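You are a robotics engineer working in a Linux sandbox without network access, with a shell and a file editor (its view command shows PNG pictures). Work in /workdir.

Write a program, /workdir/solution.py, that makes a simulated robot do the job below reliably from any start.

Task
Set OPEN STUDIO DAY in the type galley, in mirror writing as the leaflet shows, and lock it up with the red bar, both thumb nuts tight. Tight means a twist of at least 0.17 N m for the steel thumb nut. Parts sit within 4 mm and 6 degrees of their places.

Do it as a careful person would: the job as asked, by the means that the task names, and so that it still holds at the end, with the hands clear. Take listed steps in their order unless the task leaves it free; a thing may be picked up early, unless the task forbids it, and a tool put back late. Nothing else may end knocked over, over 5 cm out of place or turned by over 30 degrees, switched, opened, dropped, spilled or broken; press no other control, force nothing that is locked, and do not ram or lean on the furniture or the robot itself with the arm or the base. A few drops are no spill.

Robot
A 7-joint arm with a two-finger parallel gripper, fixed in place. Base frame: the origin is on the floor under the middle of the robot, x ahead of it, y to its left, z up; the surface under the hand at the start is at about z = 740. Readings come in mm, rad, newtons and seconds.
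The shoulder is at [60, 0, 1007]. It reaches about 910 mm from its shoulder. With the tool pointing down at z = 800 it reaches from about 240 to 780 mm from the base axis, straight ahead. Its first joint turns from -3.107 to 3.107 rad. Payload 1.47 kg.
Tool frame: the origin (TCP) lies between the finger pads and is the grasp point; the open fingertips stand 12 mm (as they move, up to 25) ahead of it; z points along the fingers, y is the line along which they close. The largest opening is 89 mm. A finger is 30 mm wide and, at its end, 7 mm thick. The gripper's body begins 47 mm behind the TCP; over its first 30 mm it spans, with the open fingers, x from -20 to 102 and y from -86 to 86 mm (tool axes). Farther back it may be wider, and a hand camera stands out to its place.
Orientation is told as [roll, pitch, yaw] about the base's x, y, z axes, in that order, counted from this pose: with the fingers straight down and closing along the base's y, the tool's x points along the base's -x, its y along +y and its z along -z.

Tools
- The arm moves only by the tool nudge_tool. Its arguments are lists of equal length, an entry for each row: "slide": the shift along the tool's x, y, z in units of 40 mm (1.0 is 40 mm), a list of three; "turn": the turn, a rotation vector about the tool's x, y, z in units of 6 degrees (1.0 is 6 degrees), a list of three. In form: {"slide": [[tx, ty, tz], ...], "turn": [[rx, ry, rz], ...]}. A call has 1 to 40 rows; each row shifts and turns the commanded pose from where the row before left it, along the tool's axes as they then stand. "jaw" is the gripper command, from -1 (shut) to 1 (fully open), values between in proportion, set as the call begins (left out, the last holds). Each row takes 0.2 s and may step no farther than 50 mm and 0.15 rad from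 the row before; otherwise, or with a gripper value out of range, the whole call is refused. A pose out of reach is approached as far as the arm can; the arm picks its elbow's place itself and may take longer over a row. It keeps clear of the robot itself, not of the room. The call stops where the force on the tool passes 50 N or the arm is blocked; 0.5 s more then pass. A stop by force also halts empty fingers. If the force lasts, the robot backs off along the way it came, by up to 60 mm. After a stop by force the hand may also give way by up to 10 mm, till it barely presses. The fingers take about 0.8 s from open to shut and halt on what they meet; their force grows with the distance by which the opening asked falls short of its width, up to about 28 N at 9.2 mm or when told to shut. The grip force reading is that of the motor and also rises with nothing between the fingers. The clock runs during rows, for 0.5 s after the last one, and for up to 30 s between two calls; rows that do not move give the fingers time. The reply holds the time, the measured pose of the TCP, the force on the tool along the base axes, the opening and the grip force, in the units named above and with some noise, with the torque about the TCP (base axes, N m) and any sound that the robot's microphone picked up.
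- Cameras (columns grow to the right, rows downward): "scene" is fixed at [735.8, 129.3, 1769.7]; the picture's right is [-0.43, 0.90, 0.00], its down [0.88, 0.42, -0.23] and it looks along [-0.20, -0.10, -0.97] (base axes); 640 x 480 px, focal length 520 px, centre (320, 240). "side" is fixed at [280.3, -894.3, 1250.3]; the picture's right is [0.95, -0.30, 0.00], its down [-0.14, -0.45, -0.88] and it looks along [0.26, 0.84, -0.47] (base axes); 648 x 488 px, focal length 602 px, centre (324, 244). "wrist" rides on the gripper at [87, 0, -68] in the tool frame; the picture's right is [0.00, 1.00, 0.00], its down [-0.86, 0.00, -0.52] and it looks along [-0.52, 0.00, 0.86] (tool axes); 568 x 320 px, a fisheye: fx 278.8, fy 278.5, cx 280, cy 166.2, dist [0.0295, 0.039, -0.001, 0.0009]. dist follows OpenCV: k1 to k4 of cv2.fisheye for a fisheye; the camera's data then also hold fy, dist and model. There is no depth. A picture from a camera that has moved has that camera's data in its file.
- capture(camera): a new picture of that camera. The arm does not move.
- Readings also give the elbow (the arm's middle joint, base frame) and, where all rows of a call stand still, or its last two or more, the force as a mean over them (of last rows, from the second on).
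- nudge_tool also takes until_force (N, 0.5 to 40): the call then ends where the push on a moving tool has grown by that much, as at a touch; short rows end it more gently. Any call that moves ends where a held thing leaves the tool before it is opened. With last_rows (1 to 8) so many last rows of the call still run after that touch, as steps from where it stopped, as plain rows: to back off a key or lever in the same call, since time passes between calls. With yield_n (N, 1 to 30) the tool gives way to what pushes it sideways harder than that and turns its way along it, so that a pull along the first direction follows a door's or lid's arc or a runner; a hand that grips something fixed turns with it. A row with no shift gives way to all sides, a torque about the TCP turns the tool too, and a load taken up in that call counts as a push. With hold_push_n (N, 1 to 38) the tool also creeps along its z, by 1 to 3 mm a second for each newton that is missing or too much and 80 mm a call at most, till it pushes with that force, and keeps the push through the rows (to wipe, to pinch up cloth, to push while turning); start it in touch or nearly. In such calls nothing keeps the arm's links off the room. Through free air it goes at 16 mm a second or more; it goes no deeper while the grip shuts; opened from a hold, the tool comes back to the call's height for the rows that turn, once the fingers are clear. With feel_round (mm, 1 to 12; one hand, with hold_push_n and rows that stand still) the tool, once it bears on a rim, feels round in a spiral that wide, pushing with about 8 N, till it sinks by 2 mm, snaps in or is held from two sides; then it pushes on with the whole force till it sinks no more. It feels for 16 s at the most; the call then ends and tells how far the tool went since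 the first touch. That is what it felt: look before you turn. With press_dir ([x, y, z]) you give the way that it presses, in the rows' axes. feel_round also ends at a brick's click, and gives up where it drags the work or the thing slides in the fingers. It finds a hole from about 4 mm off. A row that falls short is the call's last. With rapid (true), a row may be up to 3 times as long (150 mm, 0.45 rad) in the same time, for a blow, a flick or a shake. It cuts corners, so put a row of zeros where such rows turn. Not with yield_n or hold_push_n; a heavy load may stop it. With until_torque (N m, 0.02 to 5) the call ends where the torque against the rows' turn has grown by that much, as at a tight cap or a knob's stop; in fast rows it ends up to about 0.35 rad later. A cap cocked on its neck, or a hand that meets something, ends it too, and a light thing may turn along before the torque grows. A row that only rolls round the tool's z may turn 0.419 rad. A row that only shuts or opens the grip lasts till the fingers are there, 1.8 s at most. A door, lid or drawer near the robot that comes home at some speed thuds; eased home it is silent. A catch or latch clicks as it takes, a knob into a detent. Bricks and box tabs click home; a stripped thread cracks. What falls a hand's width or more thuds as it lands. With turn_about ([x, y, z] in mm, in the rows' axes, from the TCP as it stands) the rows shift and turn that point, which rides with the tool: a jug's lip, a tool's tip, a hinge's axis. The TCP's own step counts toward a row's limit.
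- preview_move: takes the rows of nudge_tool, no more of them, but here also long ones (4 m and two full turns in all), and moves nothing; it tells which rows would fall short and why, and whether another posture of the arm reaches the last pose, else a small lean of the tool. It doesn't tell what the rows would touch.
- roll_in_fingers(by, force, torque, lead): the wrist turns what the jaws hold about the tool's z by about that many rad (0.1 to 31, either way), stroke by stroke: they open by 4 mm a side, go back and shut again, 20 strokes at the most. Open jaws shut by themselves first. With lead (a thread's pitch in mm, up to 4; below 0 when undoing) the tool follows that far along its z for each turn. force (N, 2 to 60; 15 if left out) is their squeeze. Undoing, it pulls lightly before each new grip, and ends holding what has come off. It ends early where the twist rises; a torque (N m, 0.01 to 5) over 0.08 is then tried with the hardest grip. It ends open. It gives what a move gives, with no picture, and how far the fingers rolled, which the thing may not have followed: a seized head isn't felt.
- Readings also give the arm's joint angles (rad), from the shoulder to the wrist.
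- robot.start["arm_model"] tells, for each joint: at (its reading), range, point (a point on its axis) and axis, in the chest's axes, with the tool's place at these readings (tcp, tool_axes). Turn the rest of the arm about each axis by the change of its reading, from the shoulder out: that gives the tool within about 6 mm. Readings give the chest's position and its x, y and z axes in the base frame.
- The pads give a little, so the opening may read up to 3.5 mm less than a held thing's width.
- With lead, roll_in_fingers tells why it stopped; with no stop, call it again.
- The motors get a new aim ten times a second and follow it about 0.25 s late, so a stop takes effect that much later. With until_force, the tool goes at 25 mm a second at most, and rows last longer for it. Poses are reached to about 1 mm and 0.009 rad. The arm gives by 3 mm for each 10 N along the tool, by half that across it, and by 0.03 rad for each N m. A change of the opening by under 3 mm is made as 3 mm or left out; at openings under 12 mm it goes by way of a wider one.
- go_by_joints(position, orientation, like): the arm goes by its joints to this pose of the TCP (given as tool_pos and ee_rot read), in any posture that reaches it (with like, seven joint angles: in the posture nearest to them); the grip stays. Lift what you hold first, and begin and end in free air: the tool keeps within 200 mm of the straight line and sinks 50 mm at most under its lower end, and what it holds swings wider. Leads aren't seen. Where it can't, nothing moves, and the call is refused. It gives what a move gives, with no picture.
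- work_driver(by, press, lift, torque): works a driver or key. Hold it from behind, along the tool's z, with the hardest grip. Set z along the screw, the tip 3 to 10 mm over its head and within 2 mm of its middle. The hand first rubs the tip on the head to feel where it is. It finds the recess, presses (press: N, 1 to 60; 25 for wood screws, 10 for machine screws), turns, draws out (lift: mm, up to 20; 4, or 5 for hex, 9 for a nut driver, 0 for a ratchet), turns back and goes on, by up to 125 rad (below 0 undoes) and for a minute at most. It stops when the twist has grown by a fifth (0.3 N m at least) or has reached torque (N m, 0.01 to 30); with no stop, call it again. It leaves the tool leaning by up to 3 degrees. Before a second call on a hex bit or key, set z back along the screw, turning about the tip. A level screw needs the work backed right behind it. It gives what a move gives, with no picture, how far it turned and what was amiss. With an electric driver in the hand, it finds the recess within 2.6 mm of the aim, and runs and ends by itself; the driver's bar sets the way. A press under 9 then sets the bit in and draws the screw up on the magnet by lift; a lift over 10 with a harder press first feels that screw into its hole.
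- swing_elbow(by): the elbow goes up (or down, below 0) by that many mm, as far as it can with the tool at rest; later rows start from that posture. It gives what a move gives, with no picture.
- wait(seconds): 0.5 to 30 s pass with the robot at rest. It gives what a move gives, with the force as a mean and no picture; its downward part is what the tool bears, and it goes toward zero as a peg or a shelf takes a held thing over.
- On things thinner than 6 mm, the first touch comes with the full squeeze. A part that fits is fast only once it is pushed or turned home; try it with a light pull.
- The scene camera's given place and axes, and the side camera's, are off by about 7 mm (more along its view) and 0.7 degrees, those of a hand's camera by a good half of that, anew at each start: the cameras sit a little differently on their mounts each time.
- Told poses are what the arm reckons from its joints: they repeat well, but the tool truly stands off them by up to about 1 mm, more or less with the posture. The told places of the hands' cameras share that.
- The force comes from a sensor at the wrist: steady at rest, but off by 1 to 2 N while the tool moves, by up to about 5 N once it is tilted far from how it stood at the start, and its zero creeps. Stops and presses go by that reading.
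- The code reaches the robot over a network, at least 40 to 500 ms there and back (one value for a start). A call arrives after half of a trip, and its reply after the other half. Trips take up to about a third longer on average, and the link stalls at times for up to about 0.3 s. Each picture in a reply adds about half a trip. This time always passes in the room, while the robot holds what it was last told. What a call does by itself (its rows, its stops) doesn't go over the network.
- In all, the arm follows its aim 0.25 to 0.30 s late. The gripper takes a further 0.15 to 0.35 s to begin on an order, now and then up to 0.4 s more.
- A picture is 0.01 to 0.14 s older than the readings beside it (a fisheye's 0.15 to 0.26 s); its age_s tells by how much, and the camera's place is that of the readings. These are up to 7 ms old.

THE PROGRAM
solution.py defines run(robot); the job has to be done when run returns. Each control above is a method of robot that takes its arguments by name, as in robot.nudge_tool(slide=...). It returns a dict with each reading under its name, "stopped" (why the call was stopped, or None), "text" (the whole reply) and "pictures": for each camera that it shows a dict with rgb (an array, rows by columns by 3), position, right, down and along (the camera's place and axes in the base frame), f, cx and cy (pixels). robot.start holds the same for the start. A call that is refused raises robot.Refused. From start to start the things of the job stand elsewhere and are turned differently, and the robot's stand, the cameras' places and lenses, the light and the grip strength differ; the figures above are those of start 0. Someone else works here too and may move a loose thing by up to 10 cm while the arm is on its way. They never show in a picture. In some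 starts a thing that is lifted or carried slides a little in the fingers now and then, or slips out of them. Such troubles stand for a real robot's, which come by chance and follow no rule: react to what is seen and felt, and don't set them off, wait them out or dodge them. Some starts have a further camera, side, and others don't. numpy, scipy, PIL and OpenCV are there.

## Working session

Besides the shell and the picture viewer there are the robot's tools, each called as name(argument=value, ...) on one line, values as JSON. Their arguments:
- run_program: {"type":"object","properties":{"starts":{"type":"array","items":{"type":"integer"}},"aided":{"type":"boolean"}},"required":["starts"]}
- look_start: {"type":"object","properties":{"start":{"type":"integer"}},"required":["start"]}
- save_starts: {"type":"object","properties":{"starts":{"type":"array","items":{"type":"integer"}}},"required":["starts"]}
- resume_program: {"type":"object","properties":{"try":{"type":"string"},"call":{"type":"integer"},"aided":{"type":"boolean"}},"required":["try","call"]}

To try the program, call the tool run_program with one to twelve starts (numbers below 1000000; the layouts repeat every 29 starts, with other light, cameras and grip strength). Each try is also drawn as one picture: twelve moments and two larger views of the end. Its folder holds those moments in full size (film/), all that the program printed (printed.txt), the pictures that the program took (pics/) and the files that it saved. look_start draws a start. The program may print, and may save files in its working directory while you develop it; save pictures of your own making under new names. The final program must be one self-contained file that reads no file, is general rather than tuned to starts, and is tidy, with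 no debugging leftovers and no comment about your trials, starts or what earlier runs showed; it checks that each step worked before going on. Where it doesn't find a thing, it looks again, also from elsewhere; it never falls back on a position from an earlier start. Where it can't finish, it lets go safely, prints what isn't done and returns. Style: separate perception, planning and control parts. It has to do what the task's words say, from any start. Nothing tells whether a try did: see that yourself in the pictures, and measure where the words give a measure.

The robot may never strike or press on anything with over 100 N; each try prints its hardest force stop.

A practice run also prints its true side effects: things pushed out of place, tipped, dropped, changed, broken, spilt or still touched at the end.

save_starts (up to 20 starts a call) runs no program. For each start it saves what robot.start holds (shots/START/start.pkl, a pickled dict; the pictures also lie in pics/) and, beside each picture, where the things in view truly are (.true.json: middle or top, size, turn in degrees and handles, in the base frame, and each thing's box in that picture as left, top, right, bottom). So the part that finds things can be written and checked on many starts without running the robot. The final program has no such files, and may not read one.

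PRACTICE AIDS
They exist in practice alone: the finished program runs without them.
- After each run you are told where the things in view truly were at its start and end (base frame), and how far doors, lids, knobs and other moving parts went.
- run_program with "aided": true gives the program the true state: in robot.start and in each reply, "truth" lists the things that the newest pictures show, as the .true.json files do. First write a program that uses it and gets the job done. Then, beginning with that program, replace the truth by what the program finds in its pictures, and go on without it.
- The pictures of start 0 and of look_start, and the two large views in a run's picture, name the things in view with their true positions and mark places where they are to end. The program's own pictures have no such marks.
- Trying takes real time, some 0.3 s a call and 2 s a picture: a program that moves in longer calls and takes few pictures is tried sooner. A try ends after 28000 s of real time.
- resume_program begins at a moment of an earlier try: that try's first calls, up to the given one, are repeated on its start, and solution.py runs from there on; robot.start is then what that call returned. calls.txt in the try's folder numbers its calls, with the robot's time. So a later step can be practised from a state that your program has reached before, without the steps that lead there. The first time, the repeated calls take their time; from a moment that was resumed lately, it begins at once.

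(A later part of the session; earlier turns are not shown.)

```bash
cd /workdir && cat src/40_kinematics.py src/42_clearance.py src/44_grips.py src/46_planner.py
```

```text
# =============================================================================
# Planning: the arm
# =============================================================================


class Kinematics:
    """Joint angles for tool poses, with the elbow held at its highest."""

    ELBOW_SWING = 2

    def __init__(self, start):
        model = start["arm_model"]
        chest = Pose(np.array(start["chest axes"]).T, start["chest position"])
        self.rest = np.array(model["at"])
        self.limits = np.array(model["range"])
        self.points = chest(model["point"])
        self.axes = unit(np.array(model["axis"]) @ chest.R.T)
        self.tool = chest @ Pose(np.array(model["tool_axes"]).T, model["tcp"])
        self.shoulder = self.points[0]

    def forward(self, q):
        """Tool axes and places, and the joints' axes and places, for rows of joint angles."""
        R, p = np.tile(np.eye(3), (len(q), 1, 1)), np.zeros((len(q), 3))
        axes, points = [], []
        for axis, point, angle in zip(self.axes, self.points, (q - self.rest).T):
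            axes.append(R @ axis)
            points.append(R @ point + p)
            R = R @ Rotation.from_rotvec(np.outer(angle, axis)).as_matrix()
            p = points[-1] - R @ point
        return R @ self.tool.R, R @ self.tool.p + p, np.stack(axes, 1), np.stack(points, 1)

    def solve(self, poses):
        """Joint angles for each pose, and whether they reach it."""
        goal_R = np.array([pose.R for pose in poses])
        goal_p = np.array([pose.p for pose in poses])
        q = np.tile([0.0, 0.3, 0.0, 1.8, 0.0, 1.0, 0.0], (len(poses), 1))
        q[:, 0] = [bearing(pose.p - 200 * pose.R[:, 2] - self.shoulder) for pose in poses]
        q[:, 6] = [wrap(base + math.pi - yaw_and_lean(R)[0]) for base, R in zip(q[:, 0], goal_R)]
        for _ in range(25):
            R, p, axes, points = self.forward(q)
            turn = Rotation.from_matrix(goal_R @ R.transpose(0, 2, 1)).as_rotvec()
            error = np.hstack([(goal_p - p) / 300, turn])
            if np.abs(error).max() < 1e-3:
                break
            J = np.concatenate([np.cross(axes, p[:, None] - points) / 300, axes], 2)
            J[:, self.ELBOW_SWING] = 0
            gain = np.linalg.solve(J.transpose(0, 2, 1) @ J + 1e-4 * np.eye(6), error[..., None])
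            step = (J @ gain)[..., 0]
            q += step / np.maximum(1, np.abs(step).max(1, keepdims=True) / 0.4)
        q[:, 6] = wrap(q[:, 6])
        return q, np.abs(error).max(1) < 3e-3

    def best_elbow_height(self, pose):
        return self.forward(self.solve([pose])[0])[3][0, 3, 2]

    def strain(self, poses):
        """How awkward each pose is for the arm: 0 is easy, infinite is out of the question."""
        q, reached = self.solve(poses)
        elbow, forearm, wrist, roll = q[:, 3], np.abs(q[:, 4]), q[:, 5], np.abs(q[:, 6])
        possible = (reached & (elbow > 0.62) & (elbow < 3.0) & (forearm < 2.2) & (wrist < 2.8)
                    & (wrist > 0.1 + 0.2 * np.minimum(forearm, 1.0)) & (np.abs(q[:, 1]) < 1.7))
        cost = (2.0 * np.maximum(0, 1.0 - elbow) + 3.0 * np.maximum(0, 0.5 - wrist)
                + 2.5 * np.maximum(0, roll - 2.6) + 0.5 * np.maximum(0, forearm - 1.0))
        return np.where(possible, cost, np.inf)

    def path(self, start, goal, step, roll=None):
        """Poses along the straight way to the goal, turning the way that the last joint allows."""
        (yaw, lean), (goal_yaw, goal_lean) = yaw_and_lean(start.R), yaw_and_lean(goal.R)
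        turn = wrap(goal_yaw - yaw)
        swing = wrap(bearing(goal.p - self.shoulder) - bearing(start.p - self.shoulder))
        if abs(turn - swing) > 0.05:
            first, last = self.solve([start, goal])[0][:, 6]
            first = first if roll is None else roll + wrap(first - roll)
            if abs(first + wrap(last - first)) > math.pi + 0.25:
                turn += math.tau * round((first - last + swing - turn) / math.tau)
        count = math.ceil(max(length(goal.p - start.p) / step, (abs(turn) + length(goal_lean - lean)) / 0.14, 1))
        return [Pose(tool_axes(yaw + turn * t, lean + (goal_lean - lean) * t), start.p + (goal.p - start.p) * t)
                for t in np.arange(1, count + 1) / count]


# =============================================================================
# Planning: clearance
# =============================================================================

AMPLE = 12.0


def boxes(bodies):
    """The axes, centres and half sizes of all the bodies' solids."""
    solids = [(body.pose, solid) for body in bodies for solid in body.shape.solids]
    return (np.array([pose.R for pose, _ in solids]),
            np.array([pose((solid.low + solid.high) / 2) for pose, solid in solids]),
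            np.array([(solid.high - solid.low) / 2 for _, solid in solids]))


def box_gaps(axes, offset, half, other_half):
    """The widest gap along any separating axis; axes and offset give each other box in its partner's frame."""
    own, other = np.broadcast_to(np.eye(3), axes.shape), axes.transpose(0, 2, 1)
    ways = np.hstack([own, other, unit(np.cross(own[:, :, None], other[:, None])).reshape(-1, 9, 3)])
    gaps = (np.abs(ways @ offset[..., None]) - np.abs(ways) @ half[..., None]
            - np.abs(ways @ axes) @ other_half[..., None])
    return gaps.max((1, 2))


def clearance(rig, poses, obstacles):
    """For each pose, the least gap between the obstacles and the bodies that ride on it."""
    least = np.full(len(poses), AMPLE)
    if not obstacles or not poses:
        return least
    (R, centre, half), (fixed_R, fixed_centre, fixed_half) = boxes(rig), boxes(obstacles)
    turns, places = np.array([pose.R for pose in poses]), np.array([pose.p for pose in poses])
    R, centre = turns[:, None] @ R, centre @ turns.transpose(0, 2, 1) + places[:, None]
    extent, fixed_extent = dot(np.abs(R), half[:, None]), dot(np.abs(fixed_R), fixed_half[:, None])
    near = np.abs(centre[:, :, None] - fixed_centre) < extent[:, :, None] + fixed_extent + AMPLE
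    n, m, k = np.nonzero(near.all(-1))
    inward = R[n, m].transpose(0, 2, 1)
    offset = dot(inward, (fixed_centre[k] - centre[n, m])[:, None])
    np.minimum.at(least, n, box_gaps(inward @ fixed_R[k], offset, half[m], fixed_half[k]))
    return least


def lowest(rig, pose):
    """The height of the lowest point of the bodies that ride on a pose."""
    R, centre, half = boxes(rig)
    return np.min(pose(centre)[:, 2] - dot(np.abs(pose.R[2] @ R), half))


def bare_hand(opening=0.0, spread=0.0):
    return [Body(hand(opening, spread), Pose())]


def moving_hand(widest):
    """The room that the hand takes at any opening up to the widest."""
    return bare_hand(17, max(0, widest - 17) / 2)


# =============================================================================
# Planning: grips
# =============================================================================

STEEPEST_PITCH, STEEPEST_ROLL = math.radians(62), math.radians(38)


@dataclass(eq=False)
class Grip:
    """A way to hold a part: the tool's pose in the part's frame."""
    hold: Pose
    width: float
    cost: float = 0.0


def spin_choices(shape):
    """The turns that make no odds to a part."""
    return spins(12) if shape is NUT else symmetries(shape)


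def grip_axes(part):
    """Tool axes, in the part's frame, that close on two opposite faces and come from above."""
    up = part.pose.R[2]
    if part.shape is NUT:
        closings = spins(12, first=bearing(up) + math.pi / 2) @ X
    else:
        closings = [side * way for way, size in zip(np.eye(3), part.shape.size) for side in (1, -1) if size < 70]
    for closing in closings:
        if abs(closing @ up) < math.sin(STEEPEST_ROLL):
            square = Z if abs(closing[2]) < 0.5 else X
            for pitch in np.arange(36) * math.tau / 36:
                approach = rotation(closing * pitch) @ square
                if -approach @ up > math.cos(STEEPEST_PITCH):
                    yield np.array([np.cross(closing, approach), closing, approach]).T


def grips_along(shape, axes):
    """The grips with these tool axes in which the pads cover enough of the part, the firmest first."""
    body, closing = shape.solids[0], axes[:, 1]
    if shape is NUT:
        width, area, asides = 2 * NUT_RADIUS, 20 * NUT_HEAD, [0]
        marks = np.outer(spaced(body.low[2], body.high[2], 0.3), Z)
    else:
        width = shape.size @ np.abs(closing)
        area = np.prod(body.high - body.low) / ((body.high - body.low) @ np.abs(closing))
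        asides = np.arange(-44, 45, 4) if shape.radius > 60 else np.arange(-12, 13, 1.5)
        grid = [[0] if abs(closing[i]) > 0.5 else spaced(body.low[i], body.high[i], 0.75) for i in range(3)]
        marks = np.stack(np.meshgrid(*grid), -1).reshape(-1, 3)
    across, _, deep = (marks @ axes).T
    grips = []
    for aside in asides:
        between = deep[np.abs(across - aside) < 15]
        for tip in (between.min() + np.arange(6.5, 23, 1.5) if len(between) else []):
            covered = area * np.sum(between < tip) / len(marks)
            if covered > 90 and tip < between.max() + 6:
                hold = Pose(axes, axes @ [aside, 0, tip - fingertip(width)])
                grips.append(Grip(hold, width, 120 / min(covered, 330) + abs(aside) / 30))
    return sorted(grips, key=lambda grip: grip.cost)


def tightness(gap):
    """The cost of passing something this closely."""
    return np.where(gap > 0.9, 1.2 / np.maximum(gap, 0.9) ** 1.5, np.inf)


# =============================================================================
# Planning: what to do next, and the ways there
# =============================================================================

TAKING_SPREAD, RELEASE_SPREAD, OVERTRAVEL = 3.5, 2.5, 2.5
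SIDE_GAP, LETTER_SETBACK, SPACING_SETBACK, BAR_DROP, NUT_GRIP_DEPTH = 3.0, 14.0, 20.0, 10.0, 8.3
TABLE_TOP = Shape("table", [Block([-2000, -2000, -100], [2000, 2000, 0])])
LEAFLET_ROOM = Shape("leaflet", [Block([-220, -5, -70], [220, 310, 5])])


@dataclass(eq=False)
class Transfer:
    """Take a part with a grip and set it down at a pose."""
    part: Part
    grip: Grip
    goal: Pose
    cost: float


@dataclass(eq=False)
class Stroke:
    """Push something by leading the fingers, at an opening, through some poses."""
    poses: list
    opening: float
    cost: float


def cheapest(plans):
    return min((plan for plan in plans if np.isfinite(plan.cost)), key=lambda plan: plan.cost, default=None)


class Planner:
    def __init__(self, bench, kinematics, camera):
        self.bench, self.kinematics, self.camera = bench, kinematics, camera

    def obstacles(self, without=()):
        bench = self.bench
        bodies = [Body(TABLE_TOP, Pose(None, Z * bench.table)), *bench.mats, *bench.parts, bench.galley,
                  bench.leaflet and Body(LEAFLET_ROOM, bench.leaflet.pose)]
        return [body for body in bodies if body and body not in without]

    def ease(self, rig, poses, without=()):
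        """The cost of each pose for the arm and for the room that it leaves."""
        return self.kinematics.strain(poses) + tightness(clearance(rig, poses, self.obstacles(without)))

    # ---- ways through the air

    def flying_height(self, without=()):
        tops = [part.corners[:, 2].max() for part in self.bench.parts if part not in without]
        return max([self.bench.table + 36, *tops]) + 12

    def route(self, start, goal, rig, without=()):
        """Waypoints that rise over everything, pass the leaflet and stay within reach."""
        obstacles, height = self.obstacles(without), self.flying_height(without)
        frame = self.bench.frame
        for extra, detour in itertools.product((0, 30, 80, 160), (False, True)):
            ends = [pose.shifted(Z * max(0, height + extra - lowest(rig, pose))) for pose in (start, goal)]
            vias = [Pose(tool_axes(yaw_and_lean(end.R)[0]), np.r_[frame([-40, 0.8 * frame.local(end.p)[1], 0])[:2], end.p[2]])
                    for end in ends if detour]
            points = [ends[0], *vias, ends[1]]
            poses = [pose for a, b in itertools.pairwise(points) for pose in self.kinematics.path(a, b, 25)]
            least = min(6, *clearance(rig, ends, obstacles)) - 0.5
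            if clearance(rig, poses, obstacles).min() > least and np.isfinite(self.kinematics.strain(poses[::2])).all():
                break
        else:
            raise Setback("found no free way")
        return [point for point, onward in itertools.pairwise([*points, goal])
                if max(point.distance(onward)) > 0.01 and max(point.distance(start)) > 0.01] + [goal]

    def viewpoints(self, target, distance, count=1, yaw=None, pitch=0.25):
        """Tool poses from which the hand's camera sees a place, each from another side."""
        outward = bearing(target - self.kinematics.shoulder)
        yaw = outward + math.pi if yaw is None else yaw
        sight = self.camera.mount.R @ [0, -math.sin(0.18), math.cos(0.18)]
        rig, poses, costs = moving_hand(FULL_OPENING), [], []
        for turn, tip, lean in itertools.product((0, 0.3, -0.3, 0.7, -0.7, 1.2, -1.2, 1.8, -1.8, 2.5, -2.5),
                                                 (0, -0.25, 0.25, 0.5), (0, 0.35, 0.7)):
            R = tool_axes(yaw + turn, heading(outward - math.pi / 2) * lean) @ rotation(Y * (pitch + tip))
            pose = Pose(R, target - R @ (self.camera.mount.p + sight * distance))
            poses.append(pose.shifted(Z * max(0, self.flying_height() + 14 - lowest(rig, pose))))
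            costs.append(0.4 * abs(turn) + 1.5 * (abs(tip) + lean))
        sides = unit([pose(self.camera.mount.p) - target for pose in poses])
        costs += self.kinematics.strain(poses) + np.where(sides[:, 2] > 0.5, 0, np.inf)
        costs[clearance(rig, poses, self.obstacles()) < AMPLE - 1] = np.inf
        chosen = []
        while len(chosen) < count and np.isfinite(costs.min()):
            chosen.append(poses[costs.argmin()])
            costs = costs + 4 * np.maximum(0, 0.75 - np.linalg.norm(sides - sides[costs.argmin()], axis=1))
        return chosen

    # ---- taking a part

    def takings(self, part, wanted=lambda axes: True, without=()):
        """For each set of tool axes, the grips that are free where the part lies, with their costs."""
        choices = [axes for axes in grip_axes(part) if wanted(axes)]
        if not choices:
            return
        strains = self.kinematics.strain([part.pose @ Pose(axes, -25 * axes[:, 2]) for axes in choices])
        leans = [angle_between(part.pose.R @ axes[:, 2], -Z) for axes in choices]
        obstacles = self.obstacles([part, *without])
        for cost, axes in sorted(zip(strains + leans, choices), key=lambda choice: choice[0]):
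            grips = grips_along(part.shape, axes) if np.isfinite(cost) else []
            if grips:
                poses = [part.pose @ grip.hold for grip in grips]
                costs = cost + tightness(clearance(bare_hand(grips[0].width, TAKING_SPREAD), poses, obstacles) - 0.6)
                free = [Grip(grip.hold, grip.width, grip.cost + more) for grip, more in zip(grips, costs) if np.isfinite(more)]
                if free:
                    yield sorted(free, key=lambda grip: grip.cost)

    def taking_spread(self, part, grip):
        """How far the fingers may stand off the part as they come down; None if they have no room."""
        for spread, least in ((9, 2.5), (6, 2), (4.5, 1.5), (TAKING_SPREAD, 0.5)):
            if clearance(bare_hand(grip.width, spread), [part.pose @ grip.hold], self.obstacles([part]))[0] > least:
                return spread
        return None

    def burden(self, part):
        """A loose part that rests on this one, if there is any."""
        lifted = [part.pose.shifted(Z * rise) for rise in (6, 15, 25)]
        slim = [Body(block("core", part.shape.size - 3, PLAIN), Pose())]
        return next((other for other in self.bench.parts if other is not part and not other.slot
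                     and not other.flat and other.pose.p[2] > part.pose.p[2]
                     and clearance(slim, lifted, [other]).min() <= 0), None)

    def neighbours(self, part):
        """The loose parts near a part, the nearest first."""
        rig = [Body(block("reach", part.shape.size + 50, PLAIN), Pose())]
        gaps = {other: clearance(rig, [part.pose], [other])[0] for other in self.bench.parts
                if other is not part and not other.slot}
        return sorted((other for other in gaps if gaps[other] < AMPLE), key=lambda other: length(other.pose.p - part.pose.p))

    # ---- setting it in the galley

    def landing(self, slot):
        """Where a part is set down, in the galley's frame, and the gap that this leaves on its right."""
        if slot.shape is NUT:
            return np.r_[slot.place[:2], STUD_HEIGHT + NUT.high[2]], 0.0
        if slot.shape is BAR:
            return slot.place + Z * BAR_DROP, 0.0
        size, right, back = slot.shape.size, INNER_HALF_WIDTH, HEAD_WALL
        for part in self.bench.parts:
            if part.slot and part.slot.line <= slot.line:
                x, y, _ = self.bench.galley.pose.local(part.pose.p) - part.shape.size / 2
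                right, back = (min(right, x), back) if part.slot.line == slot.line else (right, min(back, y))
        gap = min(SIDE_GAP, (right + INNER_HALF_WIDTH - size[0]) / 2)
        setback = LETTER_SETBACK if slot.shape in LETTERS else SPACING_SETBACK
        return [right - gap, back - setback, 0] + size * [-0.5, -0.5, 0.5], gap

    def setting_room(self, part, slot, turn, grips, height=0.0):
        """The hand's least clearance as it sets a part in its slot, turned so, with each of some like grips."""
        place, gap = self.landing(slot)
        ends = [place] if slot.ends_line else [place, place + X * gap]
        rig, obstacles = bare_hand(grips[0].width, RELEASE_SPREAD), self.obstacles([part])
        return np.min([clearance(rig, [self.bench.galley.pose @ Pose(turn, end + Z * height) @ grip.hold for grip in grips], obstacles)
                       for end in ends], 0)

    def setting_costs(self, slot, turn, grips, part):
        costs = sum(tightness(self.setting_room(part, slot, turn, grips, height)) for height in (0, 3))
        if slot.shape is NUT:
            costs += [np.inf if NUT.high[2] - grip.hold([0, 0, fingertip(grip.width)])[2] > NUT_GRIP_DEPTH else 0 for grip in grips]
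        if slot.shape is BAR:
            costs += [2.0 * (grip.hold.local(BAR.corners)[:, 0].max() > 84) for grip in grips]
        return costs + self.kinematics.strain([self.bench.galley.pose @ Pose(turn, self.landing(slot)[0]) @ grips[0].hold])

    def setting(self, part, slot):
        """The best way to take a part straight to its slot with the tool upright, or None."""
        def suits(turn, axes):
            return (turn @ axes)[2, 2] < -0.999 and (part.shape is NUT or abs((turn @ axes)[1, 1]) > 0.999)

        turns, plans = spin_choices(part.shape), []
        for grips in itertools.islice(self.takings(part, lambda axes: any(suits(turn, axes) for turn in turns)), 4):
            for turn in (turn for turn in turns if suits(turn, grips[0].hold.R)):
                costs = self.setting_costs(slot, turn, grips, part) + [grip.cost for grip in grips]
                goal = self.bench.galley.pose @ Pose(turn, self.landing(slot)[0])
                grip = grips[costs.argmin()]
                plans.append(Transfer(part, grip, goal, costs.min() + self._swing(part.pose @ grip.hold, goal @ grip.hold)))
        return cheapest(plans)

    def _swing(self, start, goal):
        return 0.1 * abs(np.diff(self.kinematics.solve([start, goal])[0][:, 6])[0])

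    # ---- laying it down elsewhere, the right way up

    def free_spots(self, part):
        """Level places within easy reach that lie far from all else, the best first."""
        bench = self.bench
        extent = bench.frame.local(np.vstack([mat.corners for mat in bench.mats]))
        grid = np.meshgrid(*(spaced(extent[:, i].min() + 30, extent[:, i].max() - 30, 16) for i in (0, 1)), [0])
        spots = bench.frame(np.stack(grid, -1).reshape(-1, 3))
        spots[:, 2] = bench.ground(spots)
        reach = np.linalg.norm((spots - self.kinematics.shoulder)[:, :2], axis=1)
        level = np.all(bench.ground(spots[:, None] + ring(12) * 38) == spots[:, 2:], 1)
        room = np.min([np.linalg.norm(np.maximum(np.abs(body.pose.local(spots + 8 * Z) - (body.shape.low + body.shape.high) / 2)
                                                 - body.shape.size / 2, 0), axis=1)
                       for body in bench.things if body is not part], 0)
        worth = (np.minimum(room, 40 + 1.5 * part.shape.radius) - 0.04 * np.linalg.norm(spots - part.pose.p, axis=1)
                 - 0.3 * np.maximum(np.abs(reach - 470) - 90, 0))
        chosen = []
        for index in np.argsort(-worth):
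            if level[index] and room[index] > 25 and all(length(spots[index] - spot) > 45 for spot in chosen):
                chosen.append(spots[index])
        return chosen[:7]

    def _lyings(self, shape, axes):
        """Ways to lay down a part that is held with these axes: its rotation, the face then up, and a cost."""
        closing, approach = axes[:, 1], axes[:, 2]
        square = Z if abs(closing[2]) < 0.5 else X
        for quarter in range(4):
            up = rotation(closing * quarter * math.pi / 2) @ square
            for short in (0, 0.13, 0.26) if shape.size @ np.abs(up) < 50 else ():
                held_up = rotation(unit(np.cross(up, -approach)) * short) @ up
                lean = angle_between(held_up, -approach)
                if lean < STEEPEST_PITCH and (short == 0 or lean > 0.3):
                    yield rotation_between(held_up, Z), up, lean + 3.5 * short

    def laying(self, part, grips, spots, worst):
        """The best way to lay a part down with one of some grips of the same axes, or None."""
        shape, plans = part.shape, []
        rig, obstacles = bare_hand(grips[0].width, 5), self.obstacles([part])
        margin = [Body(block("margin", shape.size + 24, PLAIN), Pose())]
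        things = [body for body in self.bench.things if body is not part]
        for R, up, cost in self._lyings(shape, grips[0].hold.R):
            if wrongness(shape, up) > worst:
                continue
            goals = [Pose(spin @ R, spot + Z * rest_height(shape, R)) for spot in spots for spin in spins(16)]
            ranks = np.repeat(np.arange(len(spots)), 16)
            level = [np.ptp(self.bench.ground(goal(margin[0].shape.corners))) == 0 and self._on_table(goal(shape.corners)) for goal in goals]
            ahead = [goal @ grips[0].hold for goal in goals]
            costs = (cost + 0.1 * ranks + self.kinematics.strain(ahead) + np.where(level, 0, np.inf)
                     + tightness(clearance(margin, goals, things)))
            for index in np.argsort(costs)[:24]:
                if np.isfinite(costs[index]):
                    each = tightness(clearance(rig, [goals[index] @ grip.hold for grip in grips], obstacles) - 0.6)
                    each += [grip.cost for grip in grips]
                    if np.isfinite(each.min()):
                        plans.append(Transfer(part, grips[each.argmin()], goals[index], costs[index] + each.min()))
                        break
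        return cheapest(plans)

    def _on_table(self, points):
        extent = self.bench.frame.local(np.vstack([mat.corners for mat in self.bench.mats]))[:, :2]
        points = self.bench.frame.local(points)[:, :2]
        return np.all((points > extent.min(0) + 10) & (points < extent.max(0) - 10))

    def relaying(self, part, righting):
        """The best way to move a part to a free place, with righting a quarter turn nearer to upright."""
        worst = wrongness(part.shape, upper_face(part.pose.R)) - righting
        spots, best = self.free_spots(part), None
        for grips in self.takings(part, lambda axes: any(wrongness(part.shape, up) <= worst for _, up, _ in self._lyings(part.shape, axes))):
            if best and best.cost < grips[0].cost + 0.3:
                break
            plan = self.laying(part, grips, spots, worst)
            if plan and (best is None or plan.cost < best.cost):
                best = plan
        return best

    # ---- strokes with the shut fingers, and the turning of the nuts

    def stroke(self, tips, way, opening, pushed):
        """Strokes that lead the fingers' narrow sides through some points; these sides face `way`."""
        options, rig = [], bare_hand(opening)
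        for half_turn in (0, math.pi):
            R = tool_axes(bearing(way) + half_turn)
            poses = [Pose(R, tip - way * FINGER_HALF_WIDTH + Z * fingertip(opening)) for tip in tips]
            options.append(Stroke(poses, opening, self.ease(rig, poses[:1])[0] + self.ease(rig, poses, pushed).max()))
        return [option for option in options if np.isfinite(option.cost)]

    def closing_stroke(self, part):
        """A stroke that pushes a set part, and what stands behind it, up to the head of the galley."""
        galley, size = self.bench.galley.pose, part.shape.size
        pushed = [other for other in self.bench.parts if other.slot]
        front = min(galley.local(other.corners)[:, 1].min() for other in pushed)
        x = galley.local(part.pose.p)[0]
        tips = galley([[x, front - 5, 6], [x, part.slot.place[1] - size[1] / 2 + OVERTRAVEL, 6]])
        return cheapest(self.stroke(tips, galley.R[:, 1], 70 if part.shape is REGLET else 0, pushed))

    def tipping_stroke(self, part):
        """A stroke that rolls a long part from its side onto its foot."""
        size, up, strokes = part.shape.size, upper_face(part.pose.R), []
        high, broad = size @ np.abs(up), size @ np.abs(np.cross(up, X))
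        things = [body for body in self.bench.things if body is not part]
        for way in (side * unit(np.cross(Z, part.pose.R[:, 0])) for side in (1, -1)):
            pivot, arm = part.pose.p + way * broad / 2 - Z * high / 2, Z * (high - 3) - way * broad
            room = Body(block("room", (size[0] + 10, broad + 2 * high + 10, 4), PLAIN), Pose())
            floor = Pose(rotation(Z * bearing(part.pose.R[:, 0])), pivot + way * (high - broad / 2) + Z * 3)
            if clearance([room], [floor], things)[0] > 0 and np.ptp(self.bench.ground(floor(room.shape.corners))) == 0:
                turns = np.linspace(0, math.atan2(broad, high) + 0.4, 14)
                tips = [pivot + arm - 4 * way, *(pivot + rotation(np.cross(Z, way) * turn) @ arm for turn in turns)]
                strokes += self.stroke(tips, way, 40, [part])
        return cheapest(strokes)

    def free_arc(self, slot):
        """The yaw at which to begin each screwing stroke on a stud, and the stroke's angle."""
        top = self.bench.galley.pose(slot.place) + Z * (NUT.high[2] + fingertip(2 * NUT_RADIUS))
        yaws = bearing(top - self.kinematics.shoulder) + math.pi - np.linspace(-2.7, 2.7, 37)
        poses = [Pose(tool_axes(yaw), top) for yaw in yaws]
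        free = np.isfinite(self.kinematics.strain(poses))
        free &= clearance(bare_hand(2 * NUT_RADIUS, 7), poses, [Body(LEAFLET_ROOM, self.bench.leaflet.pose)]) > 8
        arcs = [(last - first, -abs(first + last - 36), first) for first in range(37)
                for last in range(first + 4, min(first + 21, 37)) if free[first:last + 1].all()]
        if not arcs:
            raise Setback("there is no room to turn the nut")
        steps, _, first = max(arcs)
        return yaws[first], steps * (yaws[0] - yaws[1])
```

```bash
cd /workdir && cat src/50_arm.py src/52_scout.py
```

```text
# =============================================================================
# Control: the arm
# =============================================================================


class Arm:
    """Moves the tool to poses in the base frame and keeps track of the commanded pose."""

    ROW_SHIFT, ROW_TURN, MAX_ROWS = 40.0, math.radians(6), 40
    FELL_SHORT = "out of reach, approached as far as the arm can"

    def __init__(self, robot):
        self.robot = robot
        self.kinematics = Kinematics(robot.start)
        self.reply = robot.start
        self.aim = self.pose

    @property
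    def pose(self):
        turn = Rotation.from_euler("xyz", self.reply["ee_rot"]).as_matrix()
        return Pose(turn @ POINTING_DOWN, self.reply["tool_pos"])

    @property
    def joints(self):
        return np.array(self.reply["joint angles"])

    @property
    def opening(self):
        return self.reply["gripper_width"]

    @property
    def force(self):
        return np.array(self.reply.get("mean force", self.reply["force"]))

    def follow(self, poses, **options):
        """Runs through the poses, a row each. True if they all ran without a stop."""
        for first in range(0, len(poses), self.MAX_ROWS):
            chain = [self.aim] + poses[first:first + self.MAX_ROWS]
            steps = [a.inverse() @ b for a, b in itertools.pairwise(chain)]
            self.reply = self.robot.nudge_tool(
                slide=[(step.p / self.ROW_SHIFT).tolist() for step in steps],
                turn=[(rotation_vector(step.R) / self.ROW_TURN).tolist() for step in steps],
                **options)
            off, turned = self.pose.distance(chain[-1])
            if self.reply["stopped"] or self.FELL_SHORT in self.reply or off > 8 or turned > 0.08:
                self.aim = self._aim_after_stop(chain)
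                return False
            self.aim = chain[-1]
        return True

    def _aim_after_stop(self, chain):
        pose, first, last = self.pose, chain[0], chain[-1]
        if first.distance(last)[1] > 1e-6 or pose.distance(last)[1] > 0.05:
            return pose
        way = unit(last.p - first.p)
        on_line = first.p + way * np.dot(pose.p - first.p, way)
        return Pose(last.R, on_line if length(on_line - pose.p) < 2.5 else pose.p)

    def path(self, goal, step):
        return self.kinematics.path(self.aim, goal, step, self.joints[6])

    def move(self, goal, step=40.0, rest=0, **options):
        """A straight move through free air; rest adds rows for the arm to come to a stand."""
        for _ in range(3):
            if self.follow(self.path(goal, step) + [goal] * rest, **options):
                return
            if self.reply["stopped"]:
                break
            self.raise_elbow()
        raise Setback(f"the arm stopped short: {self.reply['stopped'] or 'out of reach'}")

    def feel(self, goal, force, step=2.0):
        """Moves to the goal unless the tool touches something. True if it got there."""
        return self.follow(self.path(goal, step) + [goal], until_force=force)

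    def settle(self, goal, points, force, within=0.45):
        """Comes down onto the goal till some points of the tool's frame are over theirs. False at a touch.

        The joints' friction leaves a like error after each like approach, so the aim can allow for it.
        """
        aim = goal
        for _ in range(4):
            self.move(aim.shifted(Z * 5), step=15)
            if not self.feel(aim, force):
                return False
            log("  settle", goal.p - self.pose.p, rotation_vector(goal.R @ self.pose.R.T), np.abs(goal(points) - self.pose(points))[:, :2].max())
            if np.abs(goal(points) - self.pose(points))[:, :2].max() < within:
                break
            aim = aim.shifted(0.8 * (goal.p - self.pose.p)).turned(0.8 * rotation_vector(goal.R @ self.pose.R.T))
        return True

    def roll(self, by, **options):
        self.reply = self.robot.roll_in_fingers(by=by, **options)
        self.aim = self.pose
        return self.reply["fingers rolled"]

    def spin(self, by):
        """Turns the tool about its own axis, in the long rows that such a turn allows."""
        start, count = self.aim, math.ceil(abs(by) / 0.4)
        self.follow([start @ Pose(rotation(Z * by * (i + 1) / count)) for i in range(count)])

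    def raise_elbow(self):
        try:
            self.reply = self.robot.swing_elbow(by=150)
        except self.robot.Refused:
            return
        if self.pose.distance(self.aim)[0] > 2:
            self.aim = self.pose

    def tidy_posture(self):
        log('elbow', self.kinematics.best_elbow_height(self.pose) - self.reply['elbow'][2], self.joints[2]) if abs(self.joints[2]) > 0.6 else 0
        if self.reply["elbow"][2] < self.kinematics.best_elbow_height(self.pose) - 25 and abs(self.joints[6]) < 2.4:
            self.raise_elbow()

    def go_by_joints(self, goal):
        """Goes to the goal in the plain elbow-up posture."""
        angles = Rotation.from_matrix(goal.R @ POINTING_DOWN).as_euler("xyz")
        self.reply = self.robot.go_by_joints(
            position=goal.p.tolist(), orientation=angles.tolist(),
            like=self.kinematics.solve([goal])[0][0].tolist())
        off, turned = self.pose.distance(goal)
        self.aim = goal if off < 3 and turned < 0.03 else self.pose

    def set_opening(self, width, rows=1):
        self.follow([self.aim] * rows, jaw=float(np.clip(2 * width / FULL_OPENING - 1, -1, 1)))


# =============================================================================
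# Control: looking
# =============================================================================

LOOKING_OPENING = 20.0

# Sweeps over the bench: the camera's distance, and rows of (depth, pitch, places along the bench).
SURVEY = 255, [(-90, 0.2, (-400, -200, 0, 200, 400)), (110, 0.35, (400, 200, 0, -200, -400))]
NEAR_SURVEY = 215, [(-150, 0.4, range(-480, 481, 160)), (0, 0.4, range(480, -481, -160)),
                    (150, 0.4, range(-480, 481, 160)), (270, 0.5, (480, 320, -320, -480))]


class Scout:
    """Takes pictures and keeps the model of the bench true to them."""

    def __init__(self, robot, arm, bench):
        self.robot, self.arm, self.bench = robot, arm, bench
        self.camera = Camera(robot.start["pictures"]["wrist"], arm.pose)
        self.planner = Planner(bench, arm.kinematics, self.camera)

    def look(self):
        picture = self.robot.capture(camera="wrist")["pictures"]["wrist"]
        return View(self.camera, picture, self.arm.pose, self.arm.opening)

    def fly(self, goal, opening):
        """Takes the empty hand to a pose, and sets its opening once it is up."""
        arm = self.arm
        rise = self.planner.flying_height() - lowest(moving_hand(arm.opening), arm.aim)
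        if rise > 0.5:
            arm.move(arm.aim.shifted(Z * rise), step=20)
        arm.tidy_posture()
        if abs(arm.opening - opening) > 1.5:
            arm.set_opening(opening)
        for pose in self.planner.route(arm.aim, goal, moving_hand(opening)):
            arm.move(pose, rest=pose is goal)

    def look_at(self, place, distance, count=1, **preference):
        views = []
        for pose in self.planner.viewpoints(place, distance, count, **preference):
            self.fly(pose, LOOKING_OPENING)
            views.append(self.look())
        return views

    def sweep(self, distance, rows):
        frame = self.bench.frame
        facing = bearing(frame.R[:, 0]) + math.pi
        return [view for depth, pitch, places in rows for along in places
                for view in self.look_at(frame([depth, along, 0]), distance, yaw=facing + along / 1250, pitch=pitch)]

    def find_bench(self):
        """Finds the mats and the leaflet, and gives the view from above that shows them."""
        bench, picture = self.bench, self.robot.start["pictures"]["scene"]
        fixed = Camera(picture, Pose())
        for aside in (0.9, -0.9, 0):
            scene = [View(fixed, picture)]
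            if bench.find_mats(scene, (450, 0), 620):
                bench.leaflet = None
                bench.find_leaflet(scene)
                facing = bearing(bench.frame.R[:, 0]) + math.pi
                for pose in self.planner.viewpoints(bench.frame.p, 490, yaw=facing, pitch=0.27):
                    self._go_high(pose)
                    overview = self.look()
                    if bench.find_mats([overview], bench.frame.p, 400):
                        return overview
            self._go_high(Pose(tool_axes(aside + math.pi), heading(aside) * 330 + Z * 1120))
            picture = self.robot.capture(camera="scene")["pictures"]["scene"]
        raise Setback("the mats are not to be seen")

    def _go_high(self, goal):
        arm = self.arm
        arm.move(arm.aim.shifted(Z * max(0, 1090 - arm.aim.p[2])))
        try:
            arm.go_by_joints(goal)
        except self.robot.Refused:
            pass
        arm.move(goal, rest=1)

    def survey(self):
        """Finds everything, and calibrates the hand's camera on the way."""
        bench = self.bench
        views = [self.find_bench(), *self.sweep(*SURVEY)]
        if not bench.find_galley(views, bench.frame.p, 170):
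            self.find_galley()
        bench.calibrate(self.camera, views, (6, 4, 3, 2))
        bench.find_leaflet(best_views(views, bench.leaflet.pose([0, 65, 0]), 4, 60))
        bench.find_parts(views, bench.frame.p, 620)
        bench.calibrate(self.camera, views, (3, 2, 2, 1.5))

    def find_galley(self):
        bench = self.bench
        place = bench.galley.pose.p if bench.galley else bench.frame.p
        for distance, reach in ((300, 130), (400, 260)):
            if bench.find_galley(self.look_at(place, distance, 3), place, reach):
                return
        raise Setback("the galley is not to be seen")

    def search(self, place=None):
        """Looks for missing parts: round a place, then over the bench, then from nearer."""
        bench = self.bench
        if place is not None:
            place = np.r_[place[:2], bench.table + 15]
            self._update(self.look_at(place, 230, 3), place, 190)
            if bench.missing:
                self._update(self.look_at(place, 300, 4), place, 260)
        for sweep in (SURVEY, NEAR_SURVEY):
            if bench.missing:
                self._update(self.sweep(*sweep), bench.frame.p, 620)

    def _update(self, views, place, half):
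        bench = self.bench
        if length(bench.galley.pose.p - place) < half + 80 and bench.track_galley(views) is False:
            self.find_galley()
        near = [part for part in bench.parts if length(part.pose.p - place) < half]
        bench.find_parts(views, place, half)
        if bench.missing:
            bench.find_perched_parts(views, place, 0.7 * half)
        bench.review(views, [part for part in near if part in bench.parts])
        bench.find_parts(views, place, half)
        bench.match_slots()

    def inspect(self, part):
        """Reads a part again from near by."""
        bench, views = self.bench, self.look_at(part.pose.p, 165, 3)
        bench.read_again(part, views)
        if part.name in bench.missing:
            self._update(views, part.pose.p, 120)
        if part.name in bench.missing:
            self.search(part.pose.p)
        for other in bench.parts:
            other.inspected |= length(other.pose.p - part.pose.p) < 10

    def check_forme(self, count=1):
        """Looks at the galley from above and brings it and what is set in it up to date."""
        bench = self.bench
        views = self.look_at(bench.galley.pose.p, 225, count, pitch=0.4)
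        if not bench.track_galley(views):
            self.find_galley()
            views = self.look_at(bench.galley.pose.p, 225, count, pitch=0.4)
        self.check_set_parts(views, bench.set_parts)

    def check_set_parts(self, views, parts):
        """Checks set parts against some views; if one seems gone, looks again from elsewhere."""
        bench = self.bench
        bench.review(views, parts)
        for part in [part for part in parts if part not in bench.parts]:
            bench.parts.append(part)
            bench.review(self.look_at(part.pose.p, 190, 2), [part])
            if part not in bench.parts:
                self.search(part.pose.p)
                break
        else:
            bench.match_slots()
```

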